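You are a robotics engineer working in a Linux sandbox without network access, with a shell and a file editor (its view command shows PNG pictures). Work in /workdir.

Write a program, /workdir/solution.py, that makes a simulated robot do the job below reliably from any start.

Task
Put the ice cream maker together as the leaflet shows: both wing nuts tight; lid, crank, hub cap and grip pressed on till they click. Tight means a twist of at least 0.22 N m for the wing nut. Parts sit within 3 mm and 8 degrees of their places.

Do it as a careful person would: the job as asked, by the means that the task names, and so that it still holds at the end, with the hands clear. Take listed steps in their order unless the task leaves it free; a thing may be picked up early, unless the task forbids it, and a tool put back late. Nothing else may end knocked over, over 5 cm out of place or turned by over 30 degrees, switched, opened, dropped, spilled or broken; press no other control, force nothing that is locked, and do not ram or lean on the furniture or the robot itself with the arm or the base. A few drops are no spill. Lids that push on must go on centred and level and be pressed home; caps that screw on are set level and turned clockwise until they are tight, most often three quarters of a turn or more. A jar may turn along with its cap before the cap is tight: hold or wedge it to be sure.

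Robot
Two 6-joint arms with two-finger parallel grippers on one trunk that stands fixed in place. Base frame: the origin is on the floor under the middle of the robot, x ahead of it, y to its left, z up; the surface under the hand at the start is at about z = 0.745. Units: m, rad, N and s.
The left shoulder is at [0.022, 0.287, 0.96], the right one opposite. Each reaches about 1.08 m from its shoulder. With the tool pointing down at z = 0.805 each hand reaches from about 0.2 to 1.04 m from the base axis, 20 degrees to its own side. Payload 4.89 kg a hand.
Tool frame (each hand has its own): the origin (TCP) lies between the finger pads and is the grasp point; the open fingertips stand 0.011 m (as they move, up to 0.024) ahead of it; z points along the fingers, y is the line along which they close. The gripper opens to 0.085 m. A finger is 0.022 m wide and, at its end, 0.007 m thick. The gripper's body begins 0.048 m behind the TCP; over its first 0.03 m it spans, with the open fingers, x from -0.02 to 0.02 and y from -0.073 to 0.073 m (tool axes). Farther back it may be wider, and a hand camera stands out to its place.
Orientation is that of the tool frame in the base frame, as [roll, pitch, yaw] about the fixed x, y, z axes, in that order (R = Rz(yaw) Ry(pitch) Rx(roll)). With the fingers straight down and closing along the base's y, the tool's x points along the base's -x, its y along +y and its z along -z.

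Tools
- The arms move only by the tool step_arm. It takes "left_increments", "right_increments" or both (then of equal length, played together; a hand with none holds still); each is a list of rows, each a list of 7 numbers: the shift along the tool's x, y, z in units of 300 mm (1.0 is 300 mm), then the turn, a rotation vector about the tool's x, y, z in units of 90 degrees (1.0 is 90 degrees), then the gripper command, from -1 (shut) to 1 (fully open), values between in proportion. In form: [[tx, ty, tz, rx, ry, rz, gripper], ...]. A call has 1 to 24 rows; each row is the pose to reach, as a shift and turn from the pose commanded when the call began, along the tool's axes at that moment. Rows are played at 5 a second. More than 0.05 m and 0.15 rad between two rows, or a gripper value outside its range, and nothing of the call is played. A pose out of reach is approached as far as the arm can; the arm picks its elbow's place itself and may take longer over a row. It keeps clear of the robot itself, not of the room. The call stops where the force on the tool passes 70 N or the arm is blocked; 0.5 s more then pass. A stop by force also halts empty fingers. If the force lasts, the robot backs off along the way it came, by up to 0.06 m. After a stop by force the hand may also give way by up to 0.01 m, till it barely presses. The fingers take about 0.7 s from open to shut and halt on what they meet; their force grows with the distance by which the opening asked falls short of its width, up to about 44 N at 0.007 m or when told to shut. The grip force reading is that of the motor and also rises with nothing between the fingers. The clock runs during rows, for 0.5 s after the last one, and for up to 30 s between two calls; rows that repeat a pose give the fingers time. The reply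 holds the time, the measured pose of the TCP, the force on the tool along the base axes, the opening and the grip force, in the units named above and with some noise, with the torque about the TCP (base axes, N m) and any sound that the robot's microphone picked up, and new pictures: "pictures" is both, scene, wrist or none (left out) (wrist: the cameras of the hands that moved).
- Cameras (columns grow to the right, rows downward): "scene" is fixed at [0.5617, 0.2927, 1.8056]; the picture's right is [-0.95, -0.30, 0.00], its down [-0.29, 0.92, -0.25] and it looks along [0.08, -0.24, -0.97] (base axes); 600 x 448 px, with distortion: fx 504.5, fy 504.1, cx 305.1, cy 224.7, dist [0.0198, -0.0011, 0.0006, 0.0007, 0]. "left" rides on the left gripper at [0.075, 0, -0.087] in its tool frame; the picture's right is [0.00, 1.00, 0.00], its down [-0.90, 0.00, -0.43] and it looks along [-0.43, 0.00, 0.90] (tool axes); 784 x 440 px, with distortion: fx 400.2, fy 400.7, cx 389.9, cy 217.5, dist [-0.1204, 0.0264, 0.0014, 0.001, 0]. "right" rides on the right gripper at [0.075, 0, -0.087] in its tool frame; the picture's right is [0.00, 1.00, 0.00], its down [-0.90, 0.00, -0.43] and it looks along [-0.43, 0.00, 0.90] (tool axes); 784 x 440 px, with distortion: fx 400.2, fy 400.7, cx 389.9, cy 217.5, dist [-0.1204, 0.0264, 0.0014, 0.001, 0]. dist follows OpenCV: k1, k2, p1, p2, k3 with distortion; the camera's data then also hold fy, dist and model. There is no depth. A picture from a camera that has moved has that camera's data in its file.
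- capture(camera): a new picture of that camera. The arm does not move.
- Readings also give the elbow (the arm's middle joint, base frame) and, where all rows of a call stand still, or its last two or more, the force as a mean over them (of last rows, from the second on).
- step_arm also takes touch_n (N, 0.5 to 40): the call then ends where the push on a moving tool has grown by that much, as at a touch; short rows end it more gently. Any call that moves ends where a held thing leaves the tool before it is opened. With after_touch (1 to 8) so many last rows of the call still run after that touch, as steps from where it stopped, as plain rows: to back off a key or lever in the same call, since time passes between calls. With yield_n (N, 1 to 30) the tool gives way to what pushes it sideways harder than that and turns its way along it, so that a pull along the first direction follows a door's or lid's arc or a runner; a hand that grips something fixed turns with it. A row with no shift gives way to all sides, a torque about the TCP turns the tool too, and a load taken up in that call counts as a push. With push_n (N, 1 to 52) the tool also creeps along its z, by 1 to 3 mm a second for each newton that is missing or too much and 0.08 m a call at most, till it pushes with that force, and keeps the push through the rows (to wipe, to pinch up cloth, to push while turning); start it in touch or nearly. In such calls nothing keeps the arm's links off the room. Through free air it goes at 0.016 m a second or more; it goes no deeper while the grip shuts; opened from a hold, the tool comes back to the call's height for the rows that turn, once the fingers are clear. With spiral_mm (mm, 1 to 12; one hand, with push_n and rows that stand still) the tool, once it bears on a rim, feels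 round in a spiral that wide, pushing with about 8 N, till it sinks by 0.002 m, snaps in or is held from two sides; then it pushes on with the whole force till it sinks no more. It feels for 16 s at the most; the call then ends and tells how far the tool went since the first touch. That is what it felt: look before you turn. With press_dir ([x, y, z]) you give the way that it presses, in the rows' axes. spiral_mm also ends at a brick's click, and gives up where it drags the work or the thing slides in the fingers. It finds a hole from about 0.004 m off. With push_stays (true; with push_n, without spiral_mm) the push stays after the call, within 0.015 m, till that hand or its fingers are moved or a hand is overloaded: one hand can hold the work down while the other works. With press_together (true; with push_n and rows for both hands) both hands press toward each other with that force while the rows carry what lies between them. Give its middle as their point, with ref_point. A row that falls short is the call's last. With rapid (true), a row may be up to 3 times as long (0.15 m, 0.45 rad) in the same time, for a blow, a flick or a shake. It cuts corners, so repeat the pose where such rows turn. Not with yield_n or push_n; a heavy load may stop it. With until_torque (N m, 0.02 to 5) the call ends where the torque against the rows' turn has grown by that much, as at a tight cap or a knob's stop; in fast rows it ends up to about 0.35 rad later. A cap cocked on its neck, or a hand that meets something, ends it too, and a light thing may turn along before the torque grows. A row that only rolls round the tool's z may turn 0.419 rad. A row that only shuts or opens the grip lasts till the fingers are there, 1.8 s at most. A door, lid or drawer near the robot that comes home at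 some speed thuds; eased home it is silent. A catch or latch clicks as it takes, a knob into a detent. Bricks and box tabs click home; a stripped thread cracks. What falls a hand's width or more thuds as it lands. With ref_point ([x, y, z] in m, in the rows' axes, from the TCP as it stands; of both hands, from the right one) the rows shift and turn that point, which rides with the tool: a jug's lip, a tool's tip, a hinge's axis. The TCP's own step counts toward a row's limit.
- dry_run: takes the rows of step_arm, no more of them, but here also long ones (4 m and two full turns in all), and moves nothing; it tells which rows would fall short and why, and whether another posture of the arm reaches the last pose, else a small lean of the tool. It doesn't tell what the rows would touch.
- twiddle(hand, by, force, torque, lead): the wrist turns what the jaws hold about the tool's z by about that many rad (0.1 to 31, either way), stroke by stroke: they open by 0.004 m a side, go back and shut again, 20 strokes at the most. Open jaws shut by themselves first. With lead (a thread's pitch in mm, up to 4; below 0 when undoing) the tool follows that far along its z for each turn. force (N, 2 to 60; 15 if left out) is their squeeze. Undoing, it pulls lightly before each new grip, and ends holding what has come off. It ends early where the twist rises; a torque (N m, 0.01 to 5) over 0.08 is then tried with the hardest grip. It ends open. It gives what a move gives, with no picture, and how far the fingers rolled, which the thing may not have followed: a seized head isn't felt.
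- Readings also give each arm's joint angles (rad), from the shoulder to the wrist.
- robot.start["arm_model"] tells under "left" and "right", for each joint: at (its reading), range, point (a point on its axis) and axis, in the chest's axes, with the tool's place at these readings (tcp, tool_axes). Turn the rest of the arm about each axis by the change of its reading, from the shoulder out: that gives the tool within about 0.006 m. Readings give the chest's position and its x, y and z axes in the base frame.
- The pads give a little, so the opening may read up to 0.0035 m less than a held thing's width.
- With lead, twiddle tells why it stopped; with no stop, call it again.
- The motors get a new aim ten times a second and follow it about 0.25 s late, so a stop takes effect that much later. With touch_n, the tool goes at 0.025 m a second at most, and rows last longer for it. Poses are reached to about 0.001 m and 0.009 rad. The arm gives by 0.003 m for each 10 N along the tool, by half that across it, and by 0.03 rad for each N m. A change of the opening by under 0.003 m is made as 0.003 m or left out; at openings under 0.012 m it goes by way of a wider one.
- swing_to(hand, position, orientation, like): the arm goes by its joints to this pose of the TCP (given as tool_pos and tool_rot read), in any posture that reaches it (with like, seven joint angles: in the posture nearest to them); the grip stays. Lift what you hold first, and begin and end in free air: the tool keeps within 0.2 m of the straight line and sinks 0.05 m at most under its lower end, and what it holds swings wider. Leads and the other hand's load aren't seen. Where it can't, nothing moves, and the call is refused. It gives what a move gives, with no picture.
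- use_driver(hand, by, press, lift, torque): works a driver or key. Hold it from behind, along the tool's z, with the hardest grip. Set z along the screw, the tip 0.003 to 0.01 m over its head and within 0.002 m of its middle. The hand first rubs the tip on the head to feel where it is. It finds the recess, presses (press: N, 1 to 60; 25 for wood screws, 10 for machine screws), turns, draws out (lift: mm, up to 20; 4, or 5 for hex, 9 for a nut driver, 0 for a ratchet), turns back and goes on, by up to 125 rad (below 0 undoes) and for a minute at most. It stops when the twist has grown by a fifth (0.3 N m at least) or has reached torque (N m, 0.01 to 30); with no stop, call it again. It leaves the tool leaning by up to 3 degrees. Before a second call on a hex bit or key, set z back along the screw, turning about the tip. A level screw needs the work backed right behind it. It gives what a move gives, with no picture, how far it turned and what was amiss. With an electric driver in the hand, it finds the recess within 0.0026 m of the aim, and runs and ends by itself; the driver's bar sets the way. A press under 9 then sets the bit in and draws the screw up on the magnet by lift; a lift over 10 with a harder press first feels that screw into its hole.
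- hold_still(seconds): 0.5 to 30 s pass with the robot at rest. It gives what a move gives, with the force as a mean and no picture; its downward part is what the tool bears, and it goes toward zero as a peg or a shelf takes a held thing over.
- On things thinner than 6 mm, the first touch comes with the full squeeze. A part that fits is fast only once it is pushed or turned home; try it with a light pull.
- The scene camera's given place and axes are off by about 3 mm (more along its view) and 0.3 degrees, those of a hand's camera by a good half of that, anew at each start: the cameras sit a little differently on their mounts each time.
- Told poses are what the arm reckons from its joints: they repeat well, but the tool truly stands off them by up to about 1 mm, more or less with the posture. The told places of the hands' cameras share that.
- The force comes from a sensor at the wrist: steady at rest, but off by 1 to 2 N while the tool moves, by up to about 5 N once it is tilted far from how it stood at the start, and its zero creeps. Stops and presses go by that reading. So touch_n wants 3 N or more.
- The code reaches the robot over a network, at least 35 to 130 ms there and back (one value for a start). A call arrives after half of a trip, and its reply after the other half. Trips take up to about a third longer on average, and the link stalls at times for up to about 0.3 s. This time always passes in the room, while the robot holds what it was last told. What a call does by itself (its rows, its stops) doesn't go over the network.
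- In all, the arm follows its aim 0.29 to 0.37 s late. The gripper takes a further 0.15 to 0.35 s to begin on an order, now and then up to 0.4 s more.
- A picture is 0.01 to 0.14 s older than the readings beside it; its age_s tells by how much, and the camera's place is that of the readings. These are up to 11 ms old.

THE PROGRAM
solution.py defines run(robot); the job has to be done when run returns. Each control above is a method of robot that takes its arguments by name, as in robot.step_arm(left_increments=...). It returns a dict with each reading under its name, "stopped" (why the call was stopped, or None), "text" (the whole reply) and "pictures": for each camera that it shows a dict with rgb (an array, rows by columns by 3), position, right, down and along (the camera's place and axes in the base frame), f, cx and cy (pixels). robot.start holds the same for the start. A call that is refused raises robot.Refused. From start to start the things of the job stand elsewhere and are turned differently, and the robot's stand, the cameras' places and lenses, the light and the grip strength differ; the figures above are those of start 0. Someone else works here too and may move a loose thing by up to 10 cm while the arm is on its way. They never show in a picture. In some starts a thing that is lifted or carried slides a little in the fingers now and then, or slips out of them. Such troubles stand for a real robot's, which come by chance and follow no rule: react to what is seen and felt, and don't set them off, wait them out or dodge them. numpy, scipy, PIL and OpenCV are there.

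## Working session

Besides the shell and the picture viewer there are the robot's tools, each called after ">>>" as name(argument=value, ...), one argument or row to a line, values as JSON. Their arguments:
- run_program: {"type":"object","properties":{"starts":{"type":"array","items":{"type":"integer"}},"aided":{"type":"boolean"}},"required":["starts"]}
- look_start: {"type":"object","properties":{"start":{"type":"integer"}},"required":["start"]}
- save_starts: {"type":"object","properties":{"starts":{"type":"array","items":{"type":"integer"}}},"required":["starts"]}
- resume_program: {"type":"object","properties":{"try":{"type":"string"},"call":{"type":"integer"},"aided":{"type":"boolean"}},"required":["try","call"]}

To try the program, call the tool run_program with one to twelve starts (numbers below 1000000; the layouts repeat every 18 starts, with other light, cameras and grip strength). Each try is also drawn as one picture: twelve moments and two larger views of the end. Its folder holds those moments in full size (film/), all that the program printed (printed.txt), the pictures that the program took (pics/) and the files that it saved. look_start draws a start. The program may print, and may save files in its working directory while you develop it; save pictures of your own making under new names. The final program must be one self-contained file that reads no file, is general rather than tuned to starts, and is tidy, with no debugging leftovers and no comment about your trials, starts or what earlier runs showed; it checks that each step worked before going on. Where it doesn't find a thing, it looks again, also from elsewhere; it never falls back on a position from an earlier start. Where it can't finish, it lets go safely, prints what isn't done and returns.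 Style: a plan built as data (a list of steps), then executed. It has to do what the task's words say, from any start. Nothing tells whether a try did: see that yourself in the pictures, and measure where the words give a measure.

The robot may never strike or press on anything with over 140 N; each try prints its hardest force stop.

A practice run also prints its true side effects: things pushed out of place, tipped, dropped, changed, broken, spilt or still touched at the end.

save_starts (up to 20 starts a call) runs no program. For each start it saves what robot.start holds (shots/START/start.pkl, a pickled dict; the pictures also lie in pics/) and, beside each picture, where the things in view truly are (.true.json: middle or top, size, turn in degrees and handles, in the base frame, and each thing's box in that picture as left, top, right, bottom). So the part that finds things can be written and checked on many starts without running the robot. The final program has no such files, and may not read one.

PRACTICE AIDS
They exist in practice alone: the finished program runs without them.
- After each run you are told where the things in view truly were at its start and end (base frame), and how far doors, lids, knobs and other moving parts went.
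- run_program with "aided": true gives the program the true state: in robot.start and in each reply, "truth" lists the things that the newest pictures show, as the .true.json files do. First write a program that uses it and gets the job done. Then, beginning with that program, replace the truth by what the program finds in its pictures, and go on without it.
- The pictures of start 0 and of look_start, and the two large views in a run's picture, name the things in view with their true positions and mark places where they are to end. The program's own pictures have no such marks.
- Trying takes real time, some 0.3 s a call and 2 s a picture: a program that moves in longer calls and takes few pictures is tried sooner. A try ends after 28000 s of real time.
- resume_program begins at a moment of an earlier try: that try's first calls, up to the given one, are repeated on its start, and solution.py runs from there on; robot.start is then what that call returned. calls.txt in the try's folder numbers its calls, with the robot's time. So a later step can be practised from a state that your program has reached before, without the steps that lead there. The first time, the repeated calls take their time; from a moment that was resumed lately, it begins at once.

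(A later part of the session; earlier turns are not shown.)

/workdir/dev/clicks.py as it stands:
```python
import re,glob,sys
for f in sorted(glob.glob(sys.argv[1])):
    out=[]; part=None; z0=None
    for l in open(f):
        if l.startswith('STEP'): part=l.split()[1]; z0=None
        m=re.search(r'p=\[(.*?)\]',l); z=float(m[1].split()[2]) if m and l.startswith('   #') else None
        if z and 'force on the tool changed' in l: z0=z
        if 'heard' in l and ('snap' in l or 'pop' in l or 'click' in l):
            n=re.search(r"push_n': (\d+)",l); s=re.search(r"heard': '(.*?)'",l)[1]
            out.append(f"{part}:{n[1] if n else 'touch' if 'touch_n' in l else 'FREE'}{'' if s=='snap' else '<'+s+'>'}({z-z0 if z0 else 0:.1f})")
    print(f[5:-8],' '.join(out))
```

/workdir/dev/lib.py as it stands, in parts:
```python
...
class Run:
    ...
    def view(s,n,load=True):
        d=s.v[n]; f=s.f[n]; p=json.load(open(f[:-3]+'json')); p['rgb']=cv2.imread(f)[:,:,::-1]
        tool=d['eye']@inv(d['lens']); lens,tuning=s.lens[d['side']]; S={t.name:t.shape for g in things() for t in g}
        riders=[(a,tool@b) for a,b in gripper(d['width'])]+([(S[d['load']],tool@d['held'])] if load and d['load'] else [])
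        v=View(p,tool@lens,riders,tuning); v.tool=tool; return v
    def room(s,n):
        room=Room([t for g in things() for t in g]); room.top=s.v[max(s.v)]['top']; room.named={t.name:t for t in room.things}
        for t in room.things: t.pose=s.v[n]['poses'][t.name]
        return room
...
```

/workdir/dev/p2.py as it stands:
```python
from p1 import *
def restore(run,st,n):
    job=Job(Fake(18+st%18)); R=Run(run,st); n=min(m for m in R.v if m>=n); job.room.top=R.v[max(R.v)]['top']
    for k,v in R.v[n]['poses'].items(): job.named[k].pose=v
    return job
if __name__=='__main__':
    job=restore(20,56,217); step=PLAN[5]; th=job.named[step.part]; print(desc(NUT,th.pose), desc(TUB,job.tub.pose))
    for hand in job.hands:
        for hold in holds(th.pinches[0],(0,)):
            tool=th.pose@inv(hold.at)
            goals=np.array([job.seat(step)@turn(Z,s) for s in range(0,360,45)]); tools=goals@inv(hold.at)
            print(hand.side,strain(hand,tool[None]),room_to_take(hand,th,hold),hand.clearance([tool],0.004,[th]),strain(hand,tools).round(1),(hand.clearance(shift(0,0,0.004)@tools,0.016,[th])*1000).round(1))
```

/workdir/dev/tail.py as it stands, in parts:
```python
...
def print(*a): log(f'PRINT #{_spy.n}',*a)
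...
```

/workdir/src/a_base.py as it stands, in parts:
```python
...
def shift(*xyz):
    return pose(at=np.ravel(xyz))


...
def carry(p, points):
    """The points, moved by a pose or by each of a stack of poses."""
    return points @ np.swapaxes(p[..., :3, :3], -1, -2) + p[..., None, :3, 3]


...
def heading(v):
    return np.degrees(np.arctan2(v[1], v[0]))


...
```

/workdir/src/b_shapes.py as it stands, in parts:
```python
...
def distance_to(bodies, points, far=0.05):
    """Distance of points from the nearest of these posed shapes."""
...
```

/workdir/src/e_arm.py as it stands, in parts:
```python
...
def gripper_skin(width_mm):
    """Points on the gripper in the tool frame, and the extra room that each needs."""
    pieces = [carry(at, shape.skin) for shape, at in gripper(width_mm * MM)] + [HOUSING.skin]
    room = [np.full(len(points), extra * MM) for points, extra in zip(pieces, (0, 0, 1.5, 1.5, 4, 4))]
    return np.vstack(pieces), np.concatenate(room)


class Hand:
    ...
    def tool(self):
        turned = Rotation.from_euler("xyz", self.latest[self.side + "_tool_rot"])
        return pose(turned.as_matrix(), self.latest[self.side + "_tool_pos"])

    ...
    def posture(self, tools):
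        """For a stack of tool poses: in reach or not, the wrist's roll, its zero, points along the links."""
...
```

```bash
cd /workdir; ls runs/029_start152/pics | grep -v json | sed -n '1,200p' | tr '\n' ' ' | cut -c1-1800; cat src/b_shapes.py | sed -n '150,263p'
```

```text
000_left.png 000_right.png 000_scene.png 003_left.png 006_left.png 008_left.png 010_left.png 013_left.png 015_left.png 019_right.png 021_right.png 023_right.png 026_right.png 028_right.png 030_right.png 034_left.png 037_left.png 039_left.png 042_left.png 044_left.png 047_left.png 050_left.png 059_left.png 077_left.png 080_left.png 082_left.png 085_left.png 087_left.png 090_left.png 092_left.png 094_left.png 098_left.png 105_left.png 121_left.png 124_left.png 126_left.png 128_left.png 130_left.png 133_left.png 135_left.png 137_left.png 142_left.png 150_left.png 168_left.png 171_left.png 174_right.png 176_right.png 178_right.png 181_right.png 183_right.png 185_right.png 189_right.png 197_right.png 209_right.png 211_right.png 215_left.png 217_left.png 219_left.png 221_left.png 223_left.png 225_left.png 228_left.png 236_left.png 259_left.png 261_left.png 263_left.png 265_left.png 268_left.png 272_left.png 274_left.png 276_left.png 278_left.png 280_left.png 283_left.png 290_left.png 365_left.png 367_left.png 369_left.png 371_left.png 373_left.png 377_left.png 379_left.png 381_left.png 383_left.png 385_left.png 389_left.png 395_left.png 427_left.png 429_left.png 431_left.png 433_left.png 435_left.png 438_right.png 440_right.png 442_right.png 444_right.png 446_right.png 449_right.png 452_right.png 458_right.png 553_right.png 555_right.png 558_right.png 560_right.png 562_right.png 564_right.png 566_right.png 568_right.png 572_right.png 579_right.png 690_right.png 692_right.png 694_right.png 696_right.png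 698_right.png 704_left.png 710_left.png 718_right.png 720_right.png 722_right.png 724_right.png 726_right.png 728_right.png 731_right.png 739_right.png 766_right.png 768_right.png 770_right.png 772_right.png 774_right.png 777_right.png 784_left.png 786_left.png 788_left.png 790
        near = out <= far
        if near.any():
            out[near] = np.min([solid.distance(points[near]) for solid in self.solids], 0)
        return out


def circle(radius, x=0, count=24):
    around = np.linspace(0, 2 * np.pi, count, endpoint=False)
    return np.c_[x + radius * np.cos(around), radius * np.sin(around)]


def oblong(x, y):
    return [(x[0], y[0]), (x[1], y[0]), (x[1], y[1]), (x[0], y[1])]


def box(x, y, z, **more):
    return Solid(oblong(x, y), depth=z, **more)


def rod(radius, z, x=0, y=0, **more):
    return Solid(oblong((0, radius), z), at=shift(x * MM, y * MM, 0), **more)


HALF_TURNS = [np.eye(4), turn(Z, 180)]
UPRIGHT = turn(X, 90)  # stands an outline up in the x-z plane
SIDEWAYS = turn(Z, 90) @ UPRIGHT  # stands it up in the y-z plane
STUD_X, PIN_X = 94, 66

EARS = [box((76.5, 107.5), (-15.5, 15.5), (130, 140), at=half, step=2) for half in HALF_TURNS]
BOLTS = [Solid([(0, 140), (3.8, 140), (3.8, 162), (3, 163), (0, 163)], at=half @ shift(STUD_X * MM, 0, 0))
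         for half in HALF_TURNS]
TUB = Shape(
    Solid([(0, 0), (70, 0), (80, 125), (70.8, 125), (61.5, 16), (0, 16)], step=5),
    Solid([(38.8, 16), (46.5, 16), (46.5, 31.5), (42.8, 31.5), (38.8, 26.5)], step=5),
    *[box((79, 86), (-14, 14), (103, 130), at=half, step=4) for half in HALF_TURNS], *EARS, *BOLTS)
CAN = Shape(Solid([(0, 0), (38, 0), (38, 105), (36, 105), (36, 4), (0, 4)], step=3))
DASHER = Shape(
    Solid([(0, 7), (5, 7), (5, 170.8), (3.8, 172), (0, 172)], step=2),
    Solid(oblong((28, 33.7), (0, 5)), step=3),
    *[box((-29.5, 29.5), (-3, 3), (z - 3, z + 3), step=3) for z in (4, 44, 83.5)],
    *[box((-7, 7), (-1, 1), (5, 86), at=half @ shift(26 * MM, 0, 0) @ turn(Z, 35), step=3) for half in HALF_TURNS])
LID = Shape(Solid([(39, 0), (41.7, 0), (41.7, 11.2), (14, 11.2), (14, 24), (5.75, 24), (5.75, 8), (39, 8)], step=2))
BRIDGE = Shape(Solid(oblong((-108, 108), (-17, 17)), circle(9.5), circle(4.8, -STUD_X, 16), circle(4.8, STUD_X, 16),
                     depth=(0, 12), step=3))
SPANNED_TUB = Shape(*TUB.solids, box((-108, 108), (-17, 17), (140, 152), step=3))
BUSHING = Shape(Solid([(5.4, 0), (7.8, 0), (9, 1.5), (9, 12), (15, 12), (15, 21), (5.4, 21)]))
NUT = Shape(
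    Solid([(4.5, 0), (9, 0), (8.5, 10.7), (4.5, 10.7)]),
    *[Solid([(6, 1), (14.5, 3.5), (21.5, 12.5), (20, 18.5), (16, 19.8), (12, 18.5), (6, 10.7)], depth=(-2, 2),
            at=half @ UPRIGHT) for half in HALF_TURNS])
CRANK = Shape(
    Solid(oblong((5.5, 13), (0, 21.6))),
    box((9, PIN_X), (-7.8, 7.8), (14, 21.6), step=2),
    rod(11, (14, 21.6), PIN_X),
    Solid([(0, 21.6), (3.5, 21.6), (3.5, 45), (2.6, 46), (0, 46)], at=shift(PIN_X * MM, 0, 0)))
CAP = Shape(Solid([(6.2, 0), (10.6, 0), (11, 1), (11, 10), (10, 12.7), (7.5, 16), (4, 17.6), (0, 18), (0, 10), (5.3, 10)]))
GRIP = Shape(Solid([(5, 0), (9, 0), (12.5, 28.5), (13.2, 40.5), (11.4, 46.2), (5.5, 50), (0, 50), (0, 26), (5, 26)]))
STUDS, FORE_STUD, HIND_STUD = Shape(*EARS, *BOLTS), Shape(BOLTS[0]), Shape(BOLTS[1])
SHAFT = Shape(Solid([(0, 100), (5, 100), (5, 170.8), (3.8, 172), (0, 172)]))
PIN = Shape(*CRANK.solids[2:])
PLATE = box((-135, 135), (-140, 140), (0, 10), step=8)
PEG_BOARD = Shape(PLATE, rod(4.2, (10, 23), 60, -60))
RAIL_BOARD = Shape(
    PLATE, rod(4.2, (10, 28), -85, -80), rod(3.5, (10, 24), 70, -80),
    *[box((x - 4, x + 4), (75, 125), (10, 18), step=3) for x in (-50, 50)])
LEAFLET = Shape(Solid([(-95, 0), (100, 0), (97, 265)], depth=(-210, 210), at=SIDEWAYS, step=10))


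def fingertip(width):
    """How far the fingertips stand ahead of the TCP at this opening."""
    return np.sqrt(0.0575 ** 2 - (width / 2 - 0.0057) ** 2) - 0.033


CAMERA = pose(np.array([Y, unit([-0.9022, 0, -0.4315]), unit([-0.4315, 0, 0.9022])]).T, (0.075, 0, -0.087))
PAD = [(-11, -37.5), (11, -37.5), (11, -4.5), (10.4, -2.2), (8.8, -0.6), (6.5, 0),
       (-6.5, 0), (-8.8, -0.6), (-10.4, -2.2), (-11, -4.5)]
FINGER = Shape(
    box((-11, 11), (0, 7.3), (-37.5, 0), step=3),
    Solid([(7.3, -6.5), (11.5, -6.5), (13, -11), (13, -42), (7.3, -42)], depth=(-7.5, 7.5), at=turn(Z, 90) @ UPRIGHT, step=4))
PALM = Shape(
    Solid([(-20, -48), (20, -48), (40, -75), (40, -105), (-40, -105), (-40, -75)], depth=(-20, 20), at=SIDEWAYS, step=8),
    rod(38, (-200, -90), step=14),
    box((-56, -36), (-15, 15), (-120, -83), step=10))
HOUSING = Shape(box((-15, 15), (-15, 50), (-26, 2), at=CAMERA, step=8))


@functools.lru_cache(maxsize=None)
def knuckle(width_mm):
    inner, tip = width_mm / 2, fingertip(width_mm * MM) / MM
    outline = [(inner, tip - 38), (inner + 13, tip - 37), (inner + 30, tip - 44), (max(inner + 30, 67), -72),
               (40, -100), (10, -70)]
    return Shape(Solid(outline, depth=(-18, 18), at=SIDEWAYS, step=7))


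def fingers(width):
    return [(FINGER, half @ shift(0, width / 2, fingertip(width))) for half in HALF_TURNS]


def gripper(width):
    """The shapes of the gripper at this opening, with their poses in the tool frame."""
    links = knuckle(int(round(width / MM / 4)) * 4)
    return fingers(width) + [(links, half) for half in HALF_TURNS] + [(PALM, np.eye(4))]


def distance_to(bodies, points, far=0.05):
    """Distance of points from the nearest of these posed shapes."""
    flat = points.reshape(-1, 3)
    out = np.full(len(flat), np.inf)
    low, high = flat.min(0), flat.max(0)
    for shape, at in bodies:
        middle = carry(at, shape.middle[None])[0]
        apart = norm(middle - np.clip(middle, low, high)) - shape.radius
        out = np.minimum(out, apart if apart > far else shape.distance(carry(inv(at), flat), far))
    return out.reshape(points.shape[:-1])
```

```bash
cd /workdir; cat src/e_arm.py; python dev/clicks.py 'runs/02[458]_start*/log.txt'
```

```text
# ---------------------------------------------------------------- arms

DOWN = pose(np.diag([-1.0, 1, -1]))
UPPER_ARM, FOREARM, WRIST, WRIST_ASIDE, TOOL_LENGTH = 0.425, 0.392, 0.1, 0.134, 0.242
WIDE_OPEN = 0.085
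MOST_ROLL = 2.97


class Trouble(Exception):
    """A step didn't go as it should."""


class Lost(Trouble):
    """A part is nowhere to be seen."""


@functools.lru_cache(maxsize=None)
def gripper_skin(width_mm):
    """Points on the gripper in the tool frame, and the extra room that each needs."""
    pieces = [carry(at, shape.skin) for shape, at in gripper(width_mm * MM)] + [HOUSING.skin]
    room = [np.full(len(points), extra * MM) for points, extra in zip(pieces, (0, 0, 1.5, 1.5, 4, 4))]
    return np.vstack(pieces), np.concatenate(room)


class Hand:
    """One arm with its gripper and camera."""

    def __init__(self, robot, side, room, latest):
        self.robot, self.side, self.room, self.latest = robot, side, room, latest
        self.sign = 1 if side == "left" else -1
        self.base = np.add(latest["chest position"], robot.start["arm_model"][side]["point"][0])
        self.jaw = 1.0
        self.load = None  # the thing that it holds
        self.held_at = np.eye(4)  # the pose of that thing in the tool frame
        self.held_width = 0.0
        self.taken_from = None  # the pose in which that thing lay
        self.clicks = 0  # how often a part was heard to click home, less how often to pop out
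        self.idle = np.zeros(3), np.zeros(3)  # the readings of force and torque in free air
        self.lens = View(robot.start["pictures"][side], CAMERA)

    # ---- readings

    @property
    def tool(self):
        turned = Rotation.from_euler("xyz", self.latest[self.side + "_tool_rot"])
        return pose(turned.as_matrix(), self.latest[self.side + "_tool_pos"])

    @property
    def width(self):
        return float(np.clip(self.latest[self.side + "_gripper_width"], 0, WIDE_OPEN))

    @property
    def force(self):
        return np.array(self.latest[self.side + "_ft_force"])

    @property
    def torque(self):
        return np.array(self.latest[self.side + "_ft_torque"])

    @property
    def drag(self):
        """The level part of the force that things put on the hand."""
        return (self.force - self.idle[0]) * (1, 1, 0)

    @property
    def resistance(self):
        """The torque against a clockwise turn."""
        return (self.torque - self.idle[1])[2]

    @property
    def roll(self):
        return self.posture(self.tool[None])[1][0]

    # ---- where the arm can go

    def posture(self, tools):
        """For a stack of tool poses: in reach or not, the wrist's roll, its zero, points along the links."""
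        x, z = tools[:, :3, 0], tools[:, :3, 2]
        wrist = tools[:, :3, 3] - TOOL_LENGTH * z - self.base
        aside = np.minimum(WRIST_ASIDE / np.maximum(norm(wrist[:, :2]), 1e-6), 1)
        waist = np.arctan2(wrist[:, 1], wrist[:, 0]) + self.sign * np.arcsin(aside)
        out = np.c_[np.cos(waist), np.sin(waist), 0 * waist]
        left = np.cross(Z, out)
        zero = unit(np.cross(left, z))
        knee = wrist + WRIST * zero
        ahead, up = np.sum(knee * out, 1), knee[:, 2]
        cosine = (ahead ** 2 + up ** 2 - UPPER_ARM ** 2 - FOREARM ** 2) / (2 * UPPER_ARM * FOREARM)
        bend = np.arccos(np.clip(cosine, -1, 1))
        lean = np.arctan2(ahead, up) - np.arctan2(FOREARM * np.sin(bend), UPPER_ARM + FOREARM * np.cos(bend))
        roll = np.arctan2(np.sum(np.cross(zero, x) * z, 1), np.sum(zero * x, 1))
        good = ((bend > 0.3) & (bend < 2.6) & (ahead > 0.15) & (np.abs(roll) < MOST_ROLL)
                & (np.abs(np.sum(z * left, 1)) < 0.9))
        elbow = UPPER_ARM * (np.sin(lean)[:, None] * out + np.cos(lean)[:, None] * Z)
        across = self.sign * WRIST_ASIDE * left
        links = [wrist + k * z for k in (0.04, 0, -0.03)] + [knee + k * across for k in (-0.2, 0.2, 0.6)]
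        links += [knee + across + k * (elbow - knee - across) for k in np.linspace(0, 1, 8)]
        return good, roll, zero, np.stack(links, 1) + self.base

    def reaches(self, *tools):
        return bool(self.posture(np.array(tools))[0].all())

    def clearance(self, tools, width=None, skip=(), load=None):
        """For each tool pose, how far arm, gripper and load keep from the table and the things on it."""
        tools = np.array(tools)
        points, extra = gripper_skin(round(self.width / MM if width is None else width / MM))
        if load is None and self.load:
            load = self.load.shape, self.held_at
        if load:
            skin = carry(load[1], load[0].skin[::len(load[0].skin) // 500 + 1])
            points, extra = np.vstack([points, skin]), np.r_[extra, np.zeros(len(skin))]
        near = (self.room.distance(carry(tools, points), skip) - extra).min(1)
        return np.minimum(near, self.room.distance(self.posture(tools)[3], skip, far=0.1).min(1) - 0.06)

    def way(self, start, goal, spacing=0.046, turning=0.135):
        """Poses from start to goal: a straight line, with the wrist's roll kept inside its range."""
        shares = np.linspace(0, 1, 41)[:, None]
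        out = np.tile(np.eye(4), (len(shares), 1, 1))
        out[:, :3, 3] = start[:3, 3] + shares * (goal[:3, 3] - start[:3, 3])
        out[:, :3, 2] = z = unit(start[:3, 2] + shares * (goal[:3, 2] - start[:3, 2]))
        first, last = self.posture(np.array([start, goal]))[1]
        roll, zero = first + shares * (last - first), self.posture(out)[2]
        out[:, :3, 0] = np.cos(roll) * zero + np.sin(roll) * np.cross(z, zero)
        out[:, :3, 1] = np.cross(z, out[:, :3, 0])
        turns = norm(rotvec(np.swapaxes(out[:-1, :3, :3], 1, 2) @ out[1:, :3, :3]))
        effort = np.r_[0, np.cumsum(np.maximum(gap(start, goal)[0] / 40 / spacing, turns / turning) + 1e-9)]
        marks = np.interp(np.linspace(0, effort[-1], int(np.ceil(effort[-1])) + 1)[1:], effort, np.arange(41))
        return np.array([blend(out[min(int(m), 39)], out[min(int(m), 39) + 1], m - min(int(m), 39))[0] for m in marks])

    def raised(self, tool, height):
        """The pose lifted to a height, and drawn in as far as the arm needs for that."""
        tool = shift(0, 0, max(0, height - tool[2, 3])) @ tool
        inward = unit((self.base - tool[:3, 3]) * (1, 1, 0))
        for back in np.arange(0, 0.2, 0.02):
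            if self.reaches(shift(back * inward) @ tool):
                return shift(back * inward) @ tool
        return tool

    def is_clear(self, start, goal, room):
        tools = self.way(start, goal, 0.02, 0.12)
        return self.clearance(tools).min() > room

    def way_out(self, tool, room):
        """The nearest pose beside this one that has a clear way to it and a clear way up."""
        for aside in np.vstack([[0, 0], *[circle(far, count=8) for far in (0.02, 0.045, 0.08)]]):
            out = shift(*aside, 0) @ tool
            if self.reaches(out) and self.is_clear(tool, out, room) and self.is_clear(out, self.raised(out, 1.05), room):
                return out
        return tool

    def arch(self, start, goal, room, margin=0.025):
        """The corners of the lowest way up, over and down to a pose that keeps clear of things; None if there is none."""
        best, most = None, 1.5 * MM
        for height in [0, *np.arange(min(start[2, 3], goal[2, 3]) + 0.03, 1.22, 0.03)]:
            stops = [start, self.raised(start, height), self.raised(goal, height), goal]
            legs = [self.way(a, b, 0.02, 0.12) for a, b in zip(stops[1:], stops[2:])]
            over = self.clearance(legs[0]).min() if self.posture(np.concatenate(legs)[1:])[0].all() else 0
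            if over > most and self.is_clear(*stops[:2], room) and self.is_clear(*stops[2:], MM):
                best, most = stops, over
                if over > margin:
                    break
        return best

    def skim(self, start, goal, room, margin=0.025):
        """Stops on a way that keeps a load as low over the things as is safe; None if there is none."""
        stops = np.concatenate([[start], self.way(start, goal, 0.02, 0.13)])
        heights, low = stops[:, 2, 3], np.ones(len(stops), bool)
        heights[:] = heights.min()
        while low.any() and heights.max() < 1.22:
            low[low] = self.clearance(stops[low]) < margin
            heights[low] += 0.01
        heights[[0, -1]] = np.maximum(heights[[0, -1]], (start[2, 3], goal[2, 3]))
        ridge = np.minimum(np.maximum.accumulate(heights), np.maximum.accumulate(heights[::-1])[::-1])
        heights[:] = maximum_filter1d(ridge, 3)
        clear = (self.reaches(*stops) and self.clearance(stops).min() > margin / 2
                 and self.is_clear(start, stops[0], room) and self.is_clear(stops[-1], goal, MM))
        return list(stops) if clear else None

    def route(self, goal):
        """Poses along a clear way to a pose."""
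        start = self.tool
        room = min(MM, self.clearance([start])[0] - 2 * MM)
        stops = (self.load and self.skim(start, goal, room) or self.arch(start, goal, room)
                 or self.arch(self.way_out(start, room), self.way_out(goal, MM), room))
        if not stops:
            raise Trouble(f"the {self.side} arm finds no clear way")
        legs = [(a, b) for a, b in zip([start, *stops], [*stops, goal]) if max(gap(a, b)) > 1e-6] or [(start, goal)]
        return np.concatenate([self.way(a, b, self.spacing(a, b)) for a, b in legs])

    def spacing(self, start, goal):
        """How far to go in a row: least when coming down among the things."""
        if goal[2, 3] < min(1.0, start[2, 3] - 0.01):
            return min(0.018 * gap(start, goal)[0] / (start[2, 3] - goal[2, 3]), 0.024)
        return 0.024 if self.load else 0.046

    # ---- moving

    def send(self, steps, **options):
        """Play steps (shift in m, turn in rad, in the tool's axes); tells why it stopped, if it did."""
        rows = [[*np.divide(step[:3], 0.3), *np.divide(step[3:], np.pi / 2), self.jaw] for step in steps]
        try:
            reply = self.robot.step_arm(**{self.side + "_increments": np.array(rows).tolist()}, **options)
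        except self.robot.Refused as refusal:
            raise Trouble(f"a move was refused: {refusal}") from refusal
        self.latest.clear()
        self.latest.update(reply)
        heard = str(reply.get("heard", ""))
        self.clicks += heard.count("snap") + heard.count("click") - heard.count("pop")
        if self.load and self.width < self.held_width - 2.5 * MM:
            raise Trouble(f"the {self.unload().name} slipped out of the fingers")
        return reply["stopped"]

    def unload(self):
        """Reckon the held thing as left where it is."""
        thing, self.load = self.load, None
        thing.pose = self.tool @ self.held_at
        return thing

    def play(self, tools, **options):
        tools = np.concatenate([tools, tools[-1:]])
        for part in np.array_split(tools, -(-len(tools) // 22)):
            steps = inv(self.tool) @ part
            stopped = self.send(np.c_[steps[:, :3, 3], rotvec(steps)], **options)
            if stopped:
                return stopped
        return None

    def slide(self, goal, speed=0.15, **options):
        """Go straight to a pose close by."""
        length, degrees = gap(self.tool, goal)
        count = int(np.ceil(max(length / speed * 5, degrees / 7, 1)))
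        return self.play(blend(self.tool, goal, np.arange(1, count + 1) / count), **options)

    def travel(self, goal):
        stopped = self.play(self.route(goal))
        if stopped or gap(self.tool, goal)[0] > 0.01:
            raise Trouble(f"the {self.side} hand didn't get there: {stopped}")

    def settle(self, goal):
        for _ in range(2):
            length, degrees = gap(self.tool, goal)
            if length > 0.6 * MM or degrees > 0.6:
                self.slide(goal)

    def twist(self, degrees, pace, **options):
        """Roll the wrist clockwise, by at most pace degrees a row."""
        calls = int(np.ceil(abs(degrees) / pace / 22))
        shares = np.linspace(0, 1 / calls, 1 + int(np.ceil(abs(degrees) / pace / calls)))[1:]
        steps = np.outer(np.r_[shares, shares[-1]], (0, 0, 0, 0, 0, np.radians(degrees)))
        return any(self.send(steps, **options) for _ in range(calls))

    def bear_down(self, newtons, shifts=np.zeros((6, 3))):
        """Push straight down, while making level shifts."""
        self.send(np.c_[shifts @ self.tool[:3, :3], 0 * shifts], push_n=newtons, press_dir=(-self.tool[2, :3]).tolist())

    def tare(self):
        """Take the readings of a hand that touches nothing."""
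        self.idle = self.force, self.torque

    def ease(self):
        """Give way sideways, till the hand no longer drags at what it holds."""
        for _ in range(4):
            if norm(self.drag) > 2.5:
                self.slide(shift(min(0.2 * norm(self.drag), 1) * MM * unit(self.drag)) @ self.tool)

    def grip(self, width):
        jaw, self.jaw = self.jaw, float(np.clip(2 * width / WIDE_OPEN - 1, -1, 1))
        if jaw != self.jaw:
            self.send(np.zeros((1, 6)))

    def let_go(self):
        """Open the fingers a little, draw them back till they are clear, and open them wide."""
        if self.load:
            self.unload()
            self.grip(self.width + 0.012)
        backs = [self.tool @ shift(0, 0, -back) for back in np.arange(0.035, 0.2, 0.015)]
        clear = np.minimum(self.clearance(backs), self.clearance(backs, WIDE_OPEN)) > 0.008
        back = backs[np.argmax(clear)]
        for _ in range(3):  # after a push, a part of the way goes into taking that off
            if gap(self.tool, back)[0] > 0.004:
                self.slide(back, 0.08)
        self.grip(WIDE_OPEN)

    def park(self):
        goal = shift(0.5, 0.52 * self.sign, 1.08) @ DOWN
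        if gap(self.tool, goal)[0] > 0.02:
            self.travel(goal)

    # ---- looking

    def lens_at(self, tool, picture=None):
        """The camera's view with the tool at this pose: of a picture, or just to see what would be in sight."""
        view = View(picture, self.lens.eye, tuning=self.lens.tuning) if picture else copy.copy(self.lens)
        view.riders = gripper(self.width) + ([(self.load.shape, self.held_at)] if self.load else [])
        return view.moved(tool)

    def look(self):
        picture = self.robot.capture(camera=self.side)["pictures"][self.side]
        return self.lens_at(camera_pose(picture) @ inv(CAMERA), picture)

    def calibrate(self, views):
        """Find the camera's true place from where its pictures show the open fingers, and its colour cast."""
        pads = Shape(*[Solid(PAD, depth=(-7.3, 0), at=at @ UPRIGHT, step=1) for _, at in fingers(WIDE_OPEN)])
        own = [view.moved(self.lens.eye @ inv(view.eye)) for view in views]
        for view in own:
            view.riders = []
        bright = np.max([view.rgb for view in own], (0, 3)) > 90

        def fitness(fit):
            """How well the edges fit, and how well the pads' inner sides part dark from bright."""
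            wide, mid, slim = [own[0].cover([carry(shift(0, side * by, 0) @ fit.pose, solid.hull)
                                             for solid, side in zip(pads.solids, (1, -1))]) for by in (-0.003, 0, 0.003)]
            return fit.share + bright[wide > mid].mean() - bright[mid > slim].mean()

        give = 2, 2, 2, 0.01, 0.01, 0.01
        seen = max((refine(pads, shift(np.multiply(off, MM)), own[::3], give=give)
                    for off in itertools.product((-2, 2), (-2, 0, 2), (-3, 0, 3))), key=fitness)
        seen = refine(pads, seen.pose, own, give=give, blurs=(1.5, 1, 0.8))
        change = inv(self.lens.eye) @ inv(seen.pose) @ self.lens.eye
        balance(views)
        self.lens.tuning = views[0].tuning
        for view in [*views, self.lens]:
            view.eye = view.eye @ change

    def viewpoints(self, marks, distance, count, skip=(), avoid=()):
        """Tool poses that show the marked points from several sides."""
        middle = marks.mean(0)
        outward = heading(middle - self.base)
        tools, costs = [], []
        for yaw, lean, (right, down, worse), far in itertools.product(
                (0, 30, -30, 60, -60, 90, -90, 135, -135, 180), (0, 20, 40),
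                ((0.6, -0.05, 0), (-0.6, -0.05, 0), (0, -0.3, 0.3), (0, 0, 0.4), (0.6, -0.3, 0.3), (-0.6, -0.3, 0.3)),
                (1, 1.3, 1.7, 2.2)):
            turned = turn(Z, outward) @ turn(Y, -lean) @ turn(Z, yaw) @ DOWN
            target = carry(turned @ self.lens.eye, far * distance * unit([[right, down, 1]]))[0]
            tools.append(shift(middle - target) @ turned)
            costs.append(abs(yaw) / 90 + lean / 40 + worse + 3 * np.log(far))
        tools = np.array(tools)
        costs = np.where(self.posture(tools)[0], costs, np.inf)
        sides = unit((tools @ self.lens.eye)[:, :3, 3] - middle)
        costs += 8 * np.maximum(0, 0.65 - sides[:, 2])
        bodies, chosen = self.room.bodies(skip), []
        taken = [unit(view.eye[:3, 3] - middle) for view in avoid]
        while len(chosen) < count:
            alike = sum(np.maximum(0, 35 - np.degrees(np.arccos(np.clip(sides @ side, -1, 1)))) / 8 for side in taken)
            k = np.argmin(costs + alike)
            if np.isinf(costs[k]):
                break
            costs[k] = np.inf
            if self.lens_at(tools[k]).sees(marks, bodies).mean() > 0.85 and self.clearance([tools[k]])[0] > 0.02:
                chosen.append(tools[k])
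                taken.append(sides[k])
        if not chosen:
            raise Trouble(f"the {self.side} camera can't get a view of it")
        return min(itertools.permutations(chosen), key=lambda order: sum(
            gap(a, b)[0] + gap(a, b)[1] / 200 for a, b in zip((self.tool, *order), order)))

    def look_round(self, marks, distance, count, **more):
        views = []
        for tool in self.viewpoints(marks, distance, count, **more):
            self.travel(tool)
            views.append(self.look())
        return views
024_start107 lid:22(-2.3) crank:22(-1.4) hub:22(-1.4) grip:22(-2.0)
024_start108 lid:22(-1.3) crank:36(-1.6) hub:25(-1.2) grip:25(-1.6)
024_start109 lid:25(-1.4) crank:36(-1.2) hub:22(-1.4) grip:22(-2.2)
024_start111 lid:22(-1.3) crank:25(-1.3) hub:22(-1.1) grip:12(-1.2)
024_start113 lid:25(-1.4) crank:36(-1.3) hub:25(-1.3) grip:22(-2.1)
024_start118 lid:25(-1.7) crank:22(-1.4) hub:36(-1.8) grip:22(-2.0)
024_start122 lid:25(-1.3) crank:36(-1.6) hub:22(-1.5) grip:touch(0.0)
025_start120 lid:22(-1.2) crank:36(-1.5) hub:25(-1.6) grip:12(-1.9)
025_start123 lid:22(-2.1) crank:36(-1.4) hub:FREE(-0.1) grip:22(-2.5)
025_start124 lid:22(-1.4) crank:36(-1.3) hub:22(-1.4) grip:12(-1.5)
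025_start125 lid:22(-2.0) crank:52(-1.3) hub:22(-1.4) grip:12(-1.5)
025_start127 lid:22(-1.5) crank:36(-1.3) hub:25(-1.4) grip:12(-1.4)
025_start133 lid:25(-1.4) crank:36(-1.5) hub:22(-1.4) grip:22(-2.5)
025_start134 lid:36(-2.4) crank:52(-2.0) hub:22(-1.7) grip:12(-1.3)
028_start128 lid:22(-1.3) crank:36(-1.5) hub:25(-1.3) grip:22(-2.0)
028_start129 lid:22(-1.5) crank:36(-1.3) hub:FREE(-1.0) grip:12(-1.4)
028_start130 lid:22(-1.4) crank:25(-1.6) hub:22(-1.2) grip:22(-1.7)
028_start132 lid:22(-1.3) crank:36(-1.3) hub:22(-1.6) grip:22(-2.4)
028_start135 lid:25(-1.3)
028_start137 lid:22(-1.5) crank:36(-1.5) hub:22(-1.5) grip:25(-1.7)
028_start139 lid:36(-1.6) crank:36(-1.5) hub:22(-1.2) grip:22(-2.4)
```

```bash
cd /workdir; awk '/^STEP second/,/^STEP crank/' runs/029_start135/log.txt | head -150 | grep -vE "^ tub|^ sight" | cut -c1-210 | head -90
```

```text
STEP second wing nut t=876.3 #456
 polish #462 second wing nut share=0.36 [18.3 42.3 47.4] seen=[89.4 88.7 90.6] c=[721.4  -8.5 764.6] yaw=4 tilt=0.0 ERR=[-0.6  0.5 -0.4] true yaw=3.0 tilt=0
 polish #468 second wing nut share=0.47 [37.  61.2 43.4] seen=[100. 100. 100.] c=[721.6  -7.6 765.2] yaw=-176 tilt=0.0 ERR=[-0.4  1.4  0.2] true yaw=3.0 tilt=0
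 take #468 left second wing nut (0, 0, 13) open=67 cost=2.4 lean 10->10 tilt 0->0 [ 700. -150.  755.]
   #470 t=902.4 l n=1 p=[ 500.3  519.7 1080.7] F=[0.0, -0.4, 0.3] Mz=-0.02 w=67.2   
   #474 t=913.3 l n=10 p=[721.5 -13.  795.6] F=[0.2, -0.4, 0.5] Mz=-0.01 w=67.2 {'touch_n': 5}  
   #475 t=914.8 l n=4 p=[722.4 -10.5 788.6] F=[0.4, -0.7, 0.5] Mz=0.0 w=67.2 {'touch_n': 5}  
   #476 t=916.9 l n=1 p=[722.4 -10.6 788.6] F=[0.1, -0.5, 0.2] Mz=0.0 w=43.2   
 took #476 share=0.52 [52.2] seen=[100.] w=43.2
 gauge #479 share=0.39 [38.5] seen=[96.7] shift [ 0.6 -0.  -4.2] turn [-0. -0. -0.]  c=[ 700.4 -150.9  789.8] yaw=-120 tilt=0.4 ERR=[-2.6  0.1 -0.2] true yaw=60.0 tilt=0
   #480 t=923.1 l n=5 p=[ 702.9 -151.   798.5] F=[0.5, -1.0, 1.2] Mz=-0.04 w=43.2 {'touch_n': 4} the force on the tool changed by as much 
   #481 t=924.4 l n=1 p=[ 702.9 -151.   798.5] F=[0.3, -1.0, 0.8] Mz=-0.05 w=55.2   
   #483 t=927.4 l n=1 p=[ 707.6 -153.9  832.7] F=[0.3, -0.5, 0.3] Mz=-0.04 w=85.2   
 polish #490 second wing nut share=0.48 [49.9 48.7 44.3] seen=[100. 100. 100.] c=[ 705.8 -149.4  768. ] yaw=-121 tilt=28.7 ERR=[-0.2 -0.4  0. ] true yaw=59.0 tilt=28
 take #490 right second wing nut (0, 0, 13) open=67 cost=1.6 lean 15->17 tilt 29->0 [ 700. -150.  755.]
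   #491 t=943.6 r n=1 p=[675.8 -58.8 829.9] F=[0.2, 0.0, 0.4] Mz=-0.01 w=66.8   
   #494 t=948.9 r n=10 p=[ 715.1 -148.1  798.5] F=[0.5, 0.2, 0.3] Mz=0.0 w=66.8 {'touch_n': 5}  
   #495 t=950.4 r n=4 p=[ 712.1 -147.6  790.6] F=[0.6, -0.3, 0.3] Mz=-0.03 w=66.8 {'touch_n': 5}  
   #496 t=952.5 r n=1 p=[ 712.2 -147.6  790.7] F=[0.3, -0.4, 2.9] Mz=-0.03 w=43.2   
 took #496 share=0.47 [47.3] seen=[100.] w=43.2
 gauge #499 share=0.56 [55.7] seen=[100.] shift [-0.2  0.  -0.5] turn [-0. -0.  0.]  c=[ 700.4 -150.5  790.1] yaw=-90 tilt=0.5 ERR=[-0.6 -0.5  0.1] true yaw=91.0 tilt=1
   #500 t=958.2 r n=5 p=[ 693.4 -149.3  794.4] F=[-0.5, 0.2, 0.4] Mz=0.0 w=43.2 {'touch_n': 4}  
   #501 t=960.2 r n=9 p=[ 693.6 -150.4  787.8] F=[-0.8, 0.2, 1.4] Mz=0.0 w=43.2 {'touch_n': 3} the force on the tool changed by as muc 
   #502 t=961.5 r n=1 p=[ 693.5 -150.4  787.8] F=[-0.7, 0.2, 0.9] Mz=0.0 w=55.2   
   #504 t=964.5 r n=1 p=[ 683.4 -150.6  821.1] F=[-0.7, 0.2, -0.1] Mz=0.0 w=85.2   
 polish #510 second wing nut share=0.50 [53.1 47.2 48.7] seen=[100. 100. 100.] c=[ 699.9 -149.9  765. ] yaw=91 tilt=0.0 ERR=[-1.1  0.1  0. ] true yaw=91.0 tilt=0
 take #518 left second wing nut (0, 0, 6.5) open=42 cost=0.2 lean 0->0 tilt 0->0 [829.6 114.7 896.5]
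   #519 t=987.2 l n=1 p=[813.9 120.6 972.6] F=[-0.7, -0.2, -0.3] Mz=0.01 w=42.0   
   #522 t=993.7 l n=10 p=[ 699.8 -149.4  794.7] F=[-0.4, -0.3, 1.5] Mz=0.0 w=42.0 {'touch_n': 5} the force on the tool changed by as muc 
PRINT #522 second wing nut: the fingers met something on their way to the second wing nut
   #524 t=996.6 l n=1 p=[ 699.5 -149.4  829.9] F=[0.1, -0.6, -0.5] Mz=-0.03 w=85.2   
STEP second wing nut t=998.7 #525
 polish #532 second wing nut share=0.48 [46.  47.6 51.7] seen=[100. 100. 100.] c=[ 699.9 -150.1  765.1] yaw=-89 tilt=0.0 ERR=[-1.1 -0.1  0.1] true yaw=91.0 tilt=0
 take #540 left second wing nut (0, 0, 6.5) open=42 cost=0.2 lean 0->0 tilt 0->0 [829.2 114.3 897.2]
   #541 t=1027.5 l n=1 p=[811.9 120.6 973.3] F=[-0.6, 0.1, -0.6] Mz=-0.01 w=41.6   
   #544 t=1033.9 l n=10 p=[ 700.5 -150.2  795. ] F=[-0.3, -0.7, 1.4] Mz=-0.02 w=41.6 {'touch_n': 5} the force on the tool changed by as muc 
PRINT #544 second wing nut: the fingers met something on their way to the second wing nut
   #546 t=1037.1 l n=1 p=[ 700.6 -150.4  830. ] F=[-0.3, -0.2, -0.3] Mz=-0.02 w=84.8   
STEP second wing nut t=1039.1 #547
 polish #554 second wing nut share=0.50 [48.2 49.  51.6] seen=[100. 100. 100.] c=[ 699.9 -150.1  765.1] yaw=-89 tilt=0.0 ERR=[-1.1 -0.1  0.1] true yaw=91.0 tilt=0
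 drag #554 second wing nut [ 699.9 -150.1  765.1]
   #555 t=1059.4 r n=1 p=[675.1 -60.  821.8] F=[0.4, 0.2, 0.5] Mz=0.02 w=0.0   
   #557 t=1063.2 r n=5 p=[ 700.2 -162.1  805.4] F=[-0.2, 0.2, 0.8] Mz=0.0 w=0.0 {'touch_n': 4}  
   #558 t=1065.1 r n=9 p=[ 700.8 -162.4  798.9] F=[-0.7, -0.2, 1.3] Mz=0.01 w=0.0 {'touch_n': 3} the force on the tool changed by as muc 
   #559 t=1070.6 r n=24 p=[ 715.2 -188.3  784.2] F=[-0.3, 0.5, 0.3] Mz=0.01 w=0.0 {'push_n': 5}  
   #561 t=1074.0 r n=1 p=[ 714.9 -188.4  819.1] F=[0.1, 0.5, 0.2] Mz=-0.01 w=85.2   
 dragged #561 second wing nut [ 714.9 -176.1  765.1]
 polish #567 second wing nut share=0.48 [41.4 42.3 59.3] seen=[100. 100. 100.] c=[ 722.9 -163.5  762.6] yaw=-144 tilt=128.6 ERR=[-1.1 -0.5 -0.4] true yaw=36.0 tilt=128
 take #567 right second wing nut (0, 0, 13) open=67 cost=22.5 lean 60->44 tilt 129->25 [ 720.8 -150.   758.8]
   #568 t=1082.1 r n=1 p=[693.2 -83.8 821. ] F=[-0.4, -0.1, 0.9] Mz=0.01 w=67.2   
   #571 t=1089.0 r n=10 p=[ 734.6 -180.4  781.6] F=[0.5, 0.4, 2.5] Mz=0.07 w=67.2 {'touch_n': 5}  
   #572 t=1090.4 r n=4 p=[ 731.2 -175.4  777.9] F=[-0.1, 0.5, 2.6] Mz=0.0 w=67.2 {'touch_n': 5}  
   #573 t=1092.5 r n=1 p=[ 731.2 -175.2  777. ] F=[0.0, 0.0, 2.3] Mz=-0.02 w=43.2   
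 took #573 share=0.50 [50.] seen=[100.] w=43.2
 gauge #576 share=0.47 [46.8] seen=[98.8] shift [0.3 0.  0.3] turn [ 0. -0. -0.]  c=[ 724.7 -149.8  793.6] yaw=-90 tilt=24.7 ERR=[ 1.7  0.2 -0.4] true yaw=90.0 tilt=23
   #577 t=1100.8 r n=5 p=[ 706.8 -149.9  784.3] F=[-0.9, 0.0, 1.3] Mz=0.05 w=43.2 {'touch_n': 4}  
   #578 t=1102.8 r n=8 p=[ 706.7 -149.7  778.7] F=[-1.2, 0.3, 1.2] Mz=0.03 w=43.2 {'touch_n': 3} the force on the tool changed by as muc 
   #579 t=1104.0 r n=1 p=[ 706.8 -149.7  778.7] F=[-1.0, 0.2, 1.1] Mz=0.04 w=55.2   
   #581 t=1107.0 r n=1 p=[ 682.9 -149.6  803.6] F=[-1.3, 0.2, 0.6] Mz=0.01 w=85.2   
 polish #587 second wing nut share=0.52 [56.7 51.8 48. ] seen=[100. 100. 100.] c=[ 717.6 -149.6  765. ] yaw=-90 tilt=0.0 ERR=[-0.4  0.4  0. ] true yaw=90.0 tilt=0
 take #595 left second wing nut (0, 0, 6.5) open=42 cost=0.2 lean 0->0 tilt 0->0 [829.  114.5 897.4]
   #596 t=1129.5 l n=1 p=[812.3 121.3 973.8] F=[-0.7, -0.2, 0.0] Mz=-0.01 w=42.0   
   #599 t=1135.9 l n=10 p=[ 717.9 -150.3  791.8] F=[0.6, -1.4, 3.0] Mz=0.0 w=42.0 {'touch_n': 5}  
   #600 t=1137.2 l n=5 p=[ 717.9 -149.7  789. ] F=[0.2, -0.8, 0.3] Mz=-0.03 w=42.0 {'touch_n': 5} the force on the tool changed by as much 
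PRINT #600 second wing nut: the fingers met something on their way to the second wing nut
   #602 t=1140.3 l n=1 p=[ 717.9 -149.6  825.1] F=[-0.1, -0.4, -0.3] Mz=-0.02 w=85.2   
STEP second wing nut t=1142.4 #603
 polish #610 second wing nut share=0.53 [46.9 54.6 57.8] seen=[100. 100. 100.] c=[ 717.5 -149.8  765.1] yaw=-90 tilt=0.0 ERR=[-0.5  0.2  0.1] true yaw=90.0 tilt=0
 take #618 left second wing nut (0, 0, 6.5) open=42 cost=0.2 lean 0->0 tilt 0->0 [829.2 114.4 897.5]
   #619 t=1171.8 l n=1 p=[813.1 121.  972.9] F=[-0.6, -0.2, 0.2] Mz=0.0 w=41.6   
   #622 t=1178.3 l n=10 p=[ 717.9 -149.9  790.8] F=[-0.3, 0.1, 0.9] Mz=-0.01 w=41.6 {'touch_n': 5}  
   #623 t=1179.6 l n=4 p=[ 718.2 -149.9  787.6] F=[0.1, -0.5, 1.4] Mz=-0.03 w=42.0 {'touch_n': 5} the force on the tool changed by as much 
PRINT #623 second wing nut: the fingers met something on their way to the second wing nut
   #625 t=1182.8 l n=1 p=[ 718.4 -150.   823. ] F=[-0.1, -0.5, -0.6] Mz=-0.02 w=85.2   
STEP second wing nut t=1184.8 #626
 polish #633 second wing nut share=0.54 [50.3 56.2 55.8] seen=[100. 100. 100.] c=[ 717.4 -149.7  765.1] yaw=-90 tilt=0.0 ERR=[-0.6  0.3  0.1] true yaw=90.0 tilt=0
 drag #633 second wing nut [ 717.4 -149.7  765.1]
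   #634 t=1204.0 r n=1 p=[693.9 -58.8 820.9] F=[-0.1, 0.2, 0.3] Mz=0.01 w=0.0   
   #636 t=1207.7 r n=5 p=[ 717.2 -161.8  805.2] F=[0.3, 0.1, 0.6] Mz=0.02 w=0.0 {'touch_n': 4}  
   #637 t=1209.7 r n=9 p=[ 717.8 -161.6  798.8] F=[0.1, 0.3, 1.4] Mz=0.01 w=0.0 {'touch_n': 3} the force on the tool changed by as muc 
   #638 t=1215.1 r n=24 p=[ 743.5 -177.2  782.8] F=[-0.3, 0.0, 3.1] Mz=0.01 w=0.0 {'push_n': 5}  
   #640 t=1218.3 r n=1 p=[ 744.2 -176.7  816.6] F=[0.0, 0.5, 0.2] Mz=0.0 w=85.2   
 dragged #640 second wing nut [ 743.4 -164.7  765.1]
 polish #646 second wing nut share=0.50 [42.4 45.5 60.9] seen=[100. 100. 100.] c=[ 738.7 -158.7  762.7] yaw=-138 tilt=128.5 ERR=[-0.3  0.3 -0.3] true yaw=42.0 tilt=128
 take #646 right second wing nut (0, 0, 13) open=67 cost=23.5 lean 50->54 tilt 129->25 [ 720.8 -150.   758.8]
   #647 t=1226.3 r n=1 p=[722.  -73.1 821.1] F=[-0.7, -0.3, 0.2] Mz=0.01 w=67.2   
   #650 t=1233.0 r n=10 p=[ 750.4 -171.9  784.9] F=[0.7, 0.6, 2.3] Mz=0.08 w=67.2 {'touch_n': 5}  
   #651 t=1234.4 r n=4 p=[ 746.7 -167.4  779.9] F=[0.4, 0.7, 1.8] Mz=0.04 w=67.2 {'touch_n': 5}  
   #652 t=1236.5 r n=1 p=[ 746.8 -167.5  779.8] F=[0.4, 0.7, 1.8] Mz=0.06 w=43.2   
 took #652 share=0.46 [45.6] seen=[100.] w=43.2
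```

```bash
cd /workdir; awk '/^STEP second/,/^STEP crank/' runs/029_start135/log.txt | grep -vE "^ tub|^ sight|polish|gauge" | sed -n '82,150p' | grep -E "take|took|PRINT|touch_n': 5|drag" | cut -c1-200; grep -nE "^ *(52[0-3]|59[7-9]|600)\b" runs/029_start135/calls.txt | head; sed -n '640,665p' runs/029_start135/calls.txt | cut -c1-200; ls runs/029_start135/film
```

```text
   #678 t=1278.8 l n=10 p=[ 715.3 -151.6  791.7] F=[0.1, -0.3, 1.0] Mz=-0.01 w=41.6 {'touch_n': 5} the force on the tool changed by as muc 
PRINT #678 second wing nut: the fingers met something on their way to the second wing nut
 take #696 left second wing nut (0, 0, 6.5) open=42 cost=0.1 lean 0->0 tilt 0->0 [829.1 114.4 897.6]
   #700 t=1322.4 l n=10 p=[ 715.8 -151.9  791.5] F=[0.4, 0.0, 2.3] Mz=-0.01 w=42.4 {'touch_n': 5}  
   #701 t=1323.5 l n=4 p=[ 715.4 -151.8  790.5] F=[0.1, -0.3, 0.4] Mz=-0.02 w=42.4 {'touch_n': 5} the force on the tool changed by as much 
PRINT #701 second wing nut: the fingers met something on their way to the second wing nut
 drag #711 second wing nut [ 715.  -151.6  765. ]
 dragged #718 second wing nut [ 715.  -163.6  765. ]
 take #732 left second wing nut (0, 0, 6.5) open=42 cost=0.1 lean 0->0 tilt 0->0 [829.  114.3 897.5]
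   #736 t=1388.1 l n=10 p=[ 715.8 -149.1  790.7] F=[0.1, -0.3, 0.3] Mz=-0.01 w=42.0 {'touch_n': 5}  
   #737 t=1389.5 l n=4 p=[ 716.4 -148.9  787.9] F=[0.0, 0.2, 0.3] Mz=-0.01 w=42.0 {'touch_n': 5} the force on the tool changed by as much 
PRINT #737 second wing nut: the fingers met something on their way to the second wing nut
 take #755 left second wing nut (0, 0, 6.5) open=42 cost=0.1 lean 0->0 tilt 0->0 [829.2 114.5 897.3]
   #759 t=1429.5 l n=10 p=[ 715.4 -148.7  791.2] F=[-0.4, -0.3, 0.7] Mz=0.0 w=42.4 {'touch_n': 5}  
   #760 t=1430.8 l n=4 p=[ 716.3 -148.9  787.8] F=[-0.7, -0.2, 1.7] Mz=-0.03 w=42.4 {'touch_n': 5} the force on the tool changed by as much 
PRINT #760 second wing nut: the fingers met something on their way to the second wing nut
 drag #770 second wing nut [ 715.4 -148.9  765.1]
 dragged #777 second wing nut [ 741.4 -163.9  765.1]
 take #783 right second wing nut (0, 0, 13) open=67 cost=23.6 lean 50->54 tilt 129->25 [ 720.8 -150.1  758.8]
   #787 t=1483.4 r n=10 p=[ 750.  -169.8  784.4] F=[0.1, 0.0, 2.3] Mz=-0.01 w=67.2 {'touch_n': 5}  
   #788 t=1484.8 r n=4 p=[ 745.3 -166.8  780. ] F=[0.1, 0.2, 2.5] Mz=0.01 w=67.2 {'touch_n': 5}  
 took #789 share=0.46 [46.2] seen=[100.] w=43.2
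 take #811 left second wing nut (0, 0, 6.5) open=42 cost=0.2 lean 0->0 tilt 0->0 [829.2 114.2 897.3]
   #815 t=1529.1 l n=10 p=[ 720.2 -149.1  789.7] F=[-0.2, -0.1, 0.7] Mz=-0.01 w=41.6 {'touch_n': 5}  
   #816 t=1530.6 l n=4 p=[ 720.1 -149.4  783. ] F=[-0.2, -0.1, 1.1] Mz=-0.01 w=41.6 {'touch_n': 5}  
 took #817 share=0.52 [52.1] seen=[100.] w=18.0
520:520 991.0 s step_arm
521:521 991.0 s capture
522:522 993.7 s step_arm
523:523 995.1 s step_arm
597:597 1133.2 s step_arm
598:598 1133.2 s capture
599:599 1135.9 s step_arm
600:600 1137.2 s step_arm
640 1218.3 s step_arm
641 1219.7 s step_arm
642 1219.7 s capture
643 1221.2 s step_arm
644 1221.3 s capture
645 1223.2 s step_arm
646 1223.2 s capture
647 1226.3 s step_arm
648 1230.2 s step_arm
649 1230.2 s capture
650 1233.0 s step_arm
651 1234.4 s step_arm
652 1236.5 s step_arm
653 1238.2 s step_arm
654 1242.5 s step_arm
655 1242.6 s capture
656 1244.3 s step_arm
657 1246.2 s step_arm
658 1247.5 s step_arm
659 1249.0 s step_arm
660 1250.3 s step_arm
661 1253.2 s step_arm
662 1253.3 s capture
663 1254.9 s step_arm
664 1255.0 s capture
665 1256.9 s step_arm
00_0s.png
01_79s.png
02_119s.png
03_199s.png
04_320s.png
05_497s.png
06_699s.png
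07_960s.png
08_1181s.png
09_1454s.png
10_1702s.png
11_2063s.png
```

```bash
cd /workdir/dev; cat > v1.py <<'E'
from p2 import *
R=Run(29,135)
ims=[]
for n in (521,598,814):
    v=R.view(n); ims.append(cv2.imread(R.f[n]))
    job=restore(29,135,n); hand=job.hands[0]; d=R.v[n]; tool=d['tool']; th=job.named['second wing nut']
    print(n,np.round(tool[:3,3]*1000,1),heading(tool[:3,0]))
    for dz in (0.035,0.045,0.05):
        t=tool@shift(0,0,dz); pts,extra=gripper_skin(42); P=carry(t,pts)
        print('  ',dz,[(k.name,round(distance_to([(k.shape,k.pose)],P).min()*1000,1)) for k in job.room.things if k.pose is not None and distance_to([(k.shape,k.pose)],P).min()<0.02], [(k.name,round(distance_to([(k.shape,k.pose)],hand.posture(t[None])[3],0.2).min()*1000)) for k in job.room.things if k.pose is not None and k.name in('tub','dasher')])
ims.append(cv2.resize(cv2.imread('/workdir/runs/029_start135/film/08_1181s.png'),(784,440)))
cv2.imwrite('/workdir/v/a.png',np.vstack([np.hstack(ims[:2]),np.hstack(ims[2:])]))
E
python v1.py
```

```text
521 [ 699.4 -149.9  832.4] 90.69921896920933
   0.035 [('right board', np.float64(19.8)), ('second wing nut', np.float64(15.3))] [('tub', 179), ('dasher', 160)]
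   0.045 [('right board', np.float64(9.8)), ('second wing nut', np.float64(12.3))] [('tub', 169), ('dasher', 154)]
   0.05 [('right board', np.float64(4.8)), ('second wing nut', np.float64(12.0))] [('tub', 164), ('dasher', 151)]
598 [ 718.1 -149.6  832.7] 90.18355695359158
   0.035 [('second wing nut', np.float64(14.9))] [('tub', 178), ('dasher', 156)]
   0.045 [('right board', np.float64(10.1)), ('second wing nut', np.float64(11.7))] [('tub', 168), ('dasher', 150)]
   0.05 [('right board', np.float64(5.1)), ('second wing nut', np.float64(11.3))] [('tub', 163), ('dasher', 147)]
814 [ 719.4 -149.6  832.1] 90.470035851157
   0.035 [('right board', np.float64(19.7)), ('second wing nut', np.float64(14.9))] [('tub', 178), ('dasher', 156)]
   0.045 [('right board', np.float64(9.7)), ('second wing nut', np.float64(12.0))] [('tub', 168), ('dasher', 150)]
   0.05 [('right board', np.float64(4.7)), ('second wing nut', np.float64(11.7))] [('tub', 164), ('dasher', 147)]
```

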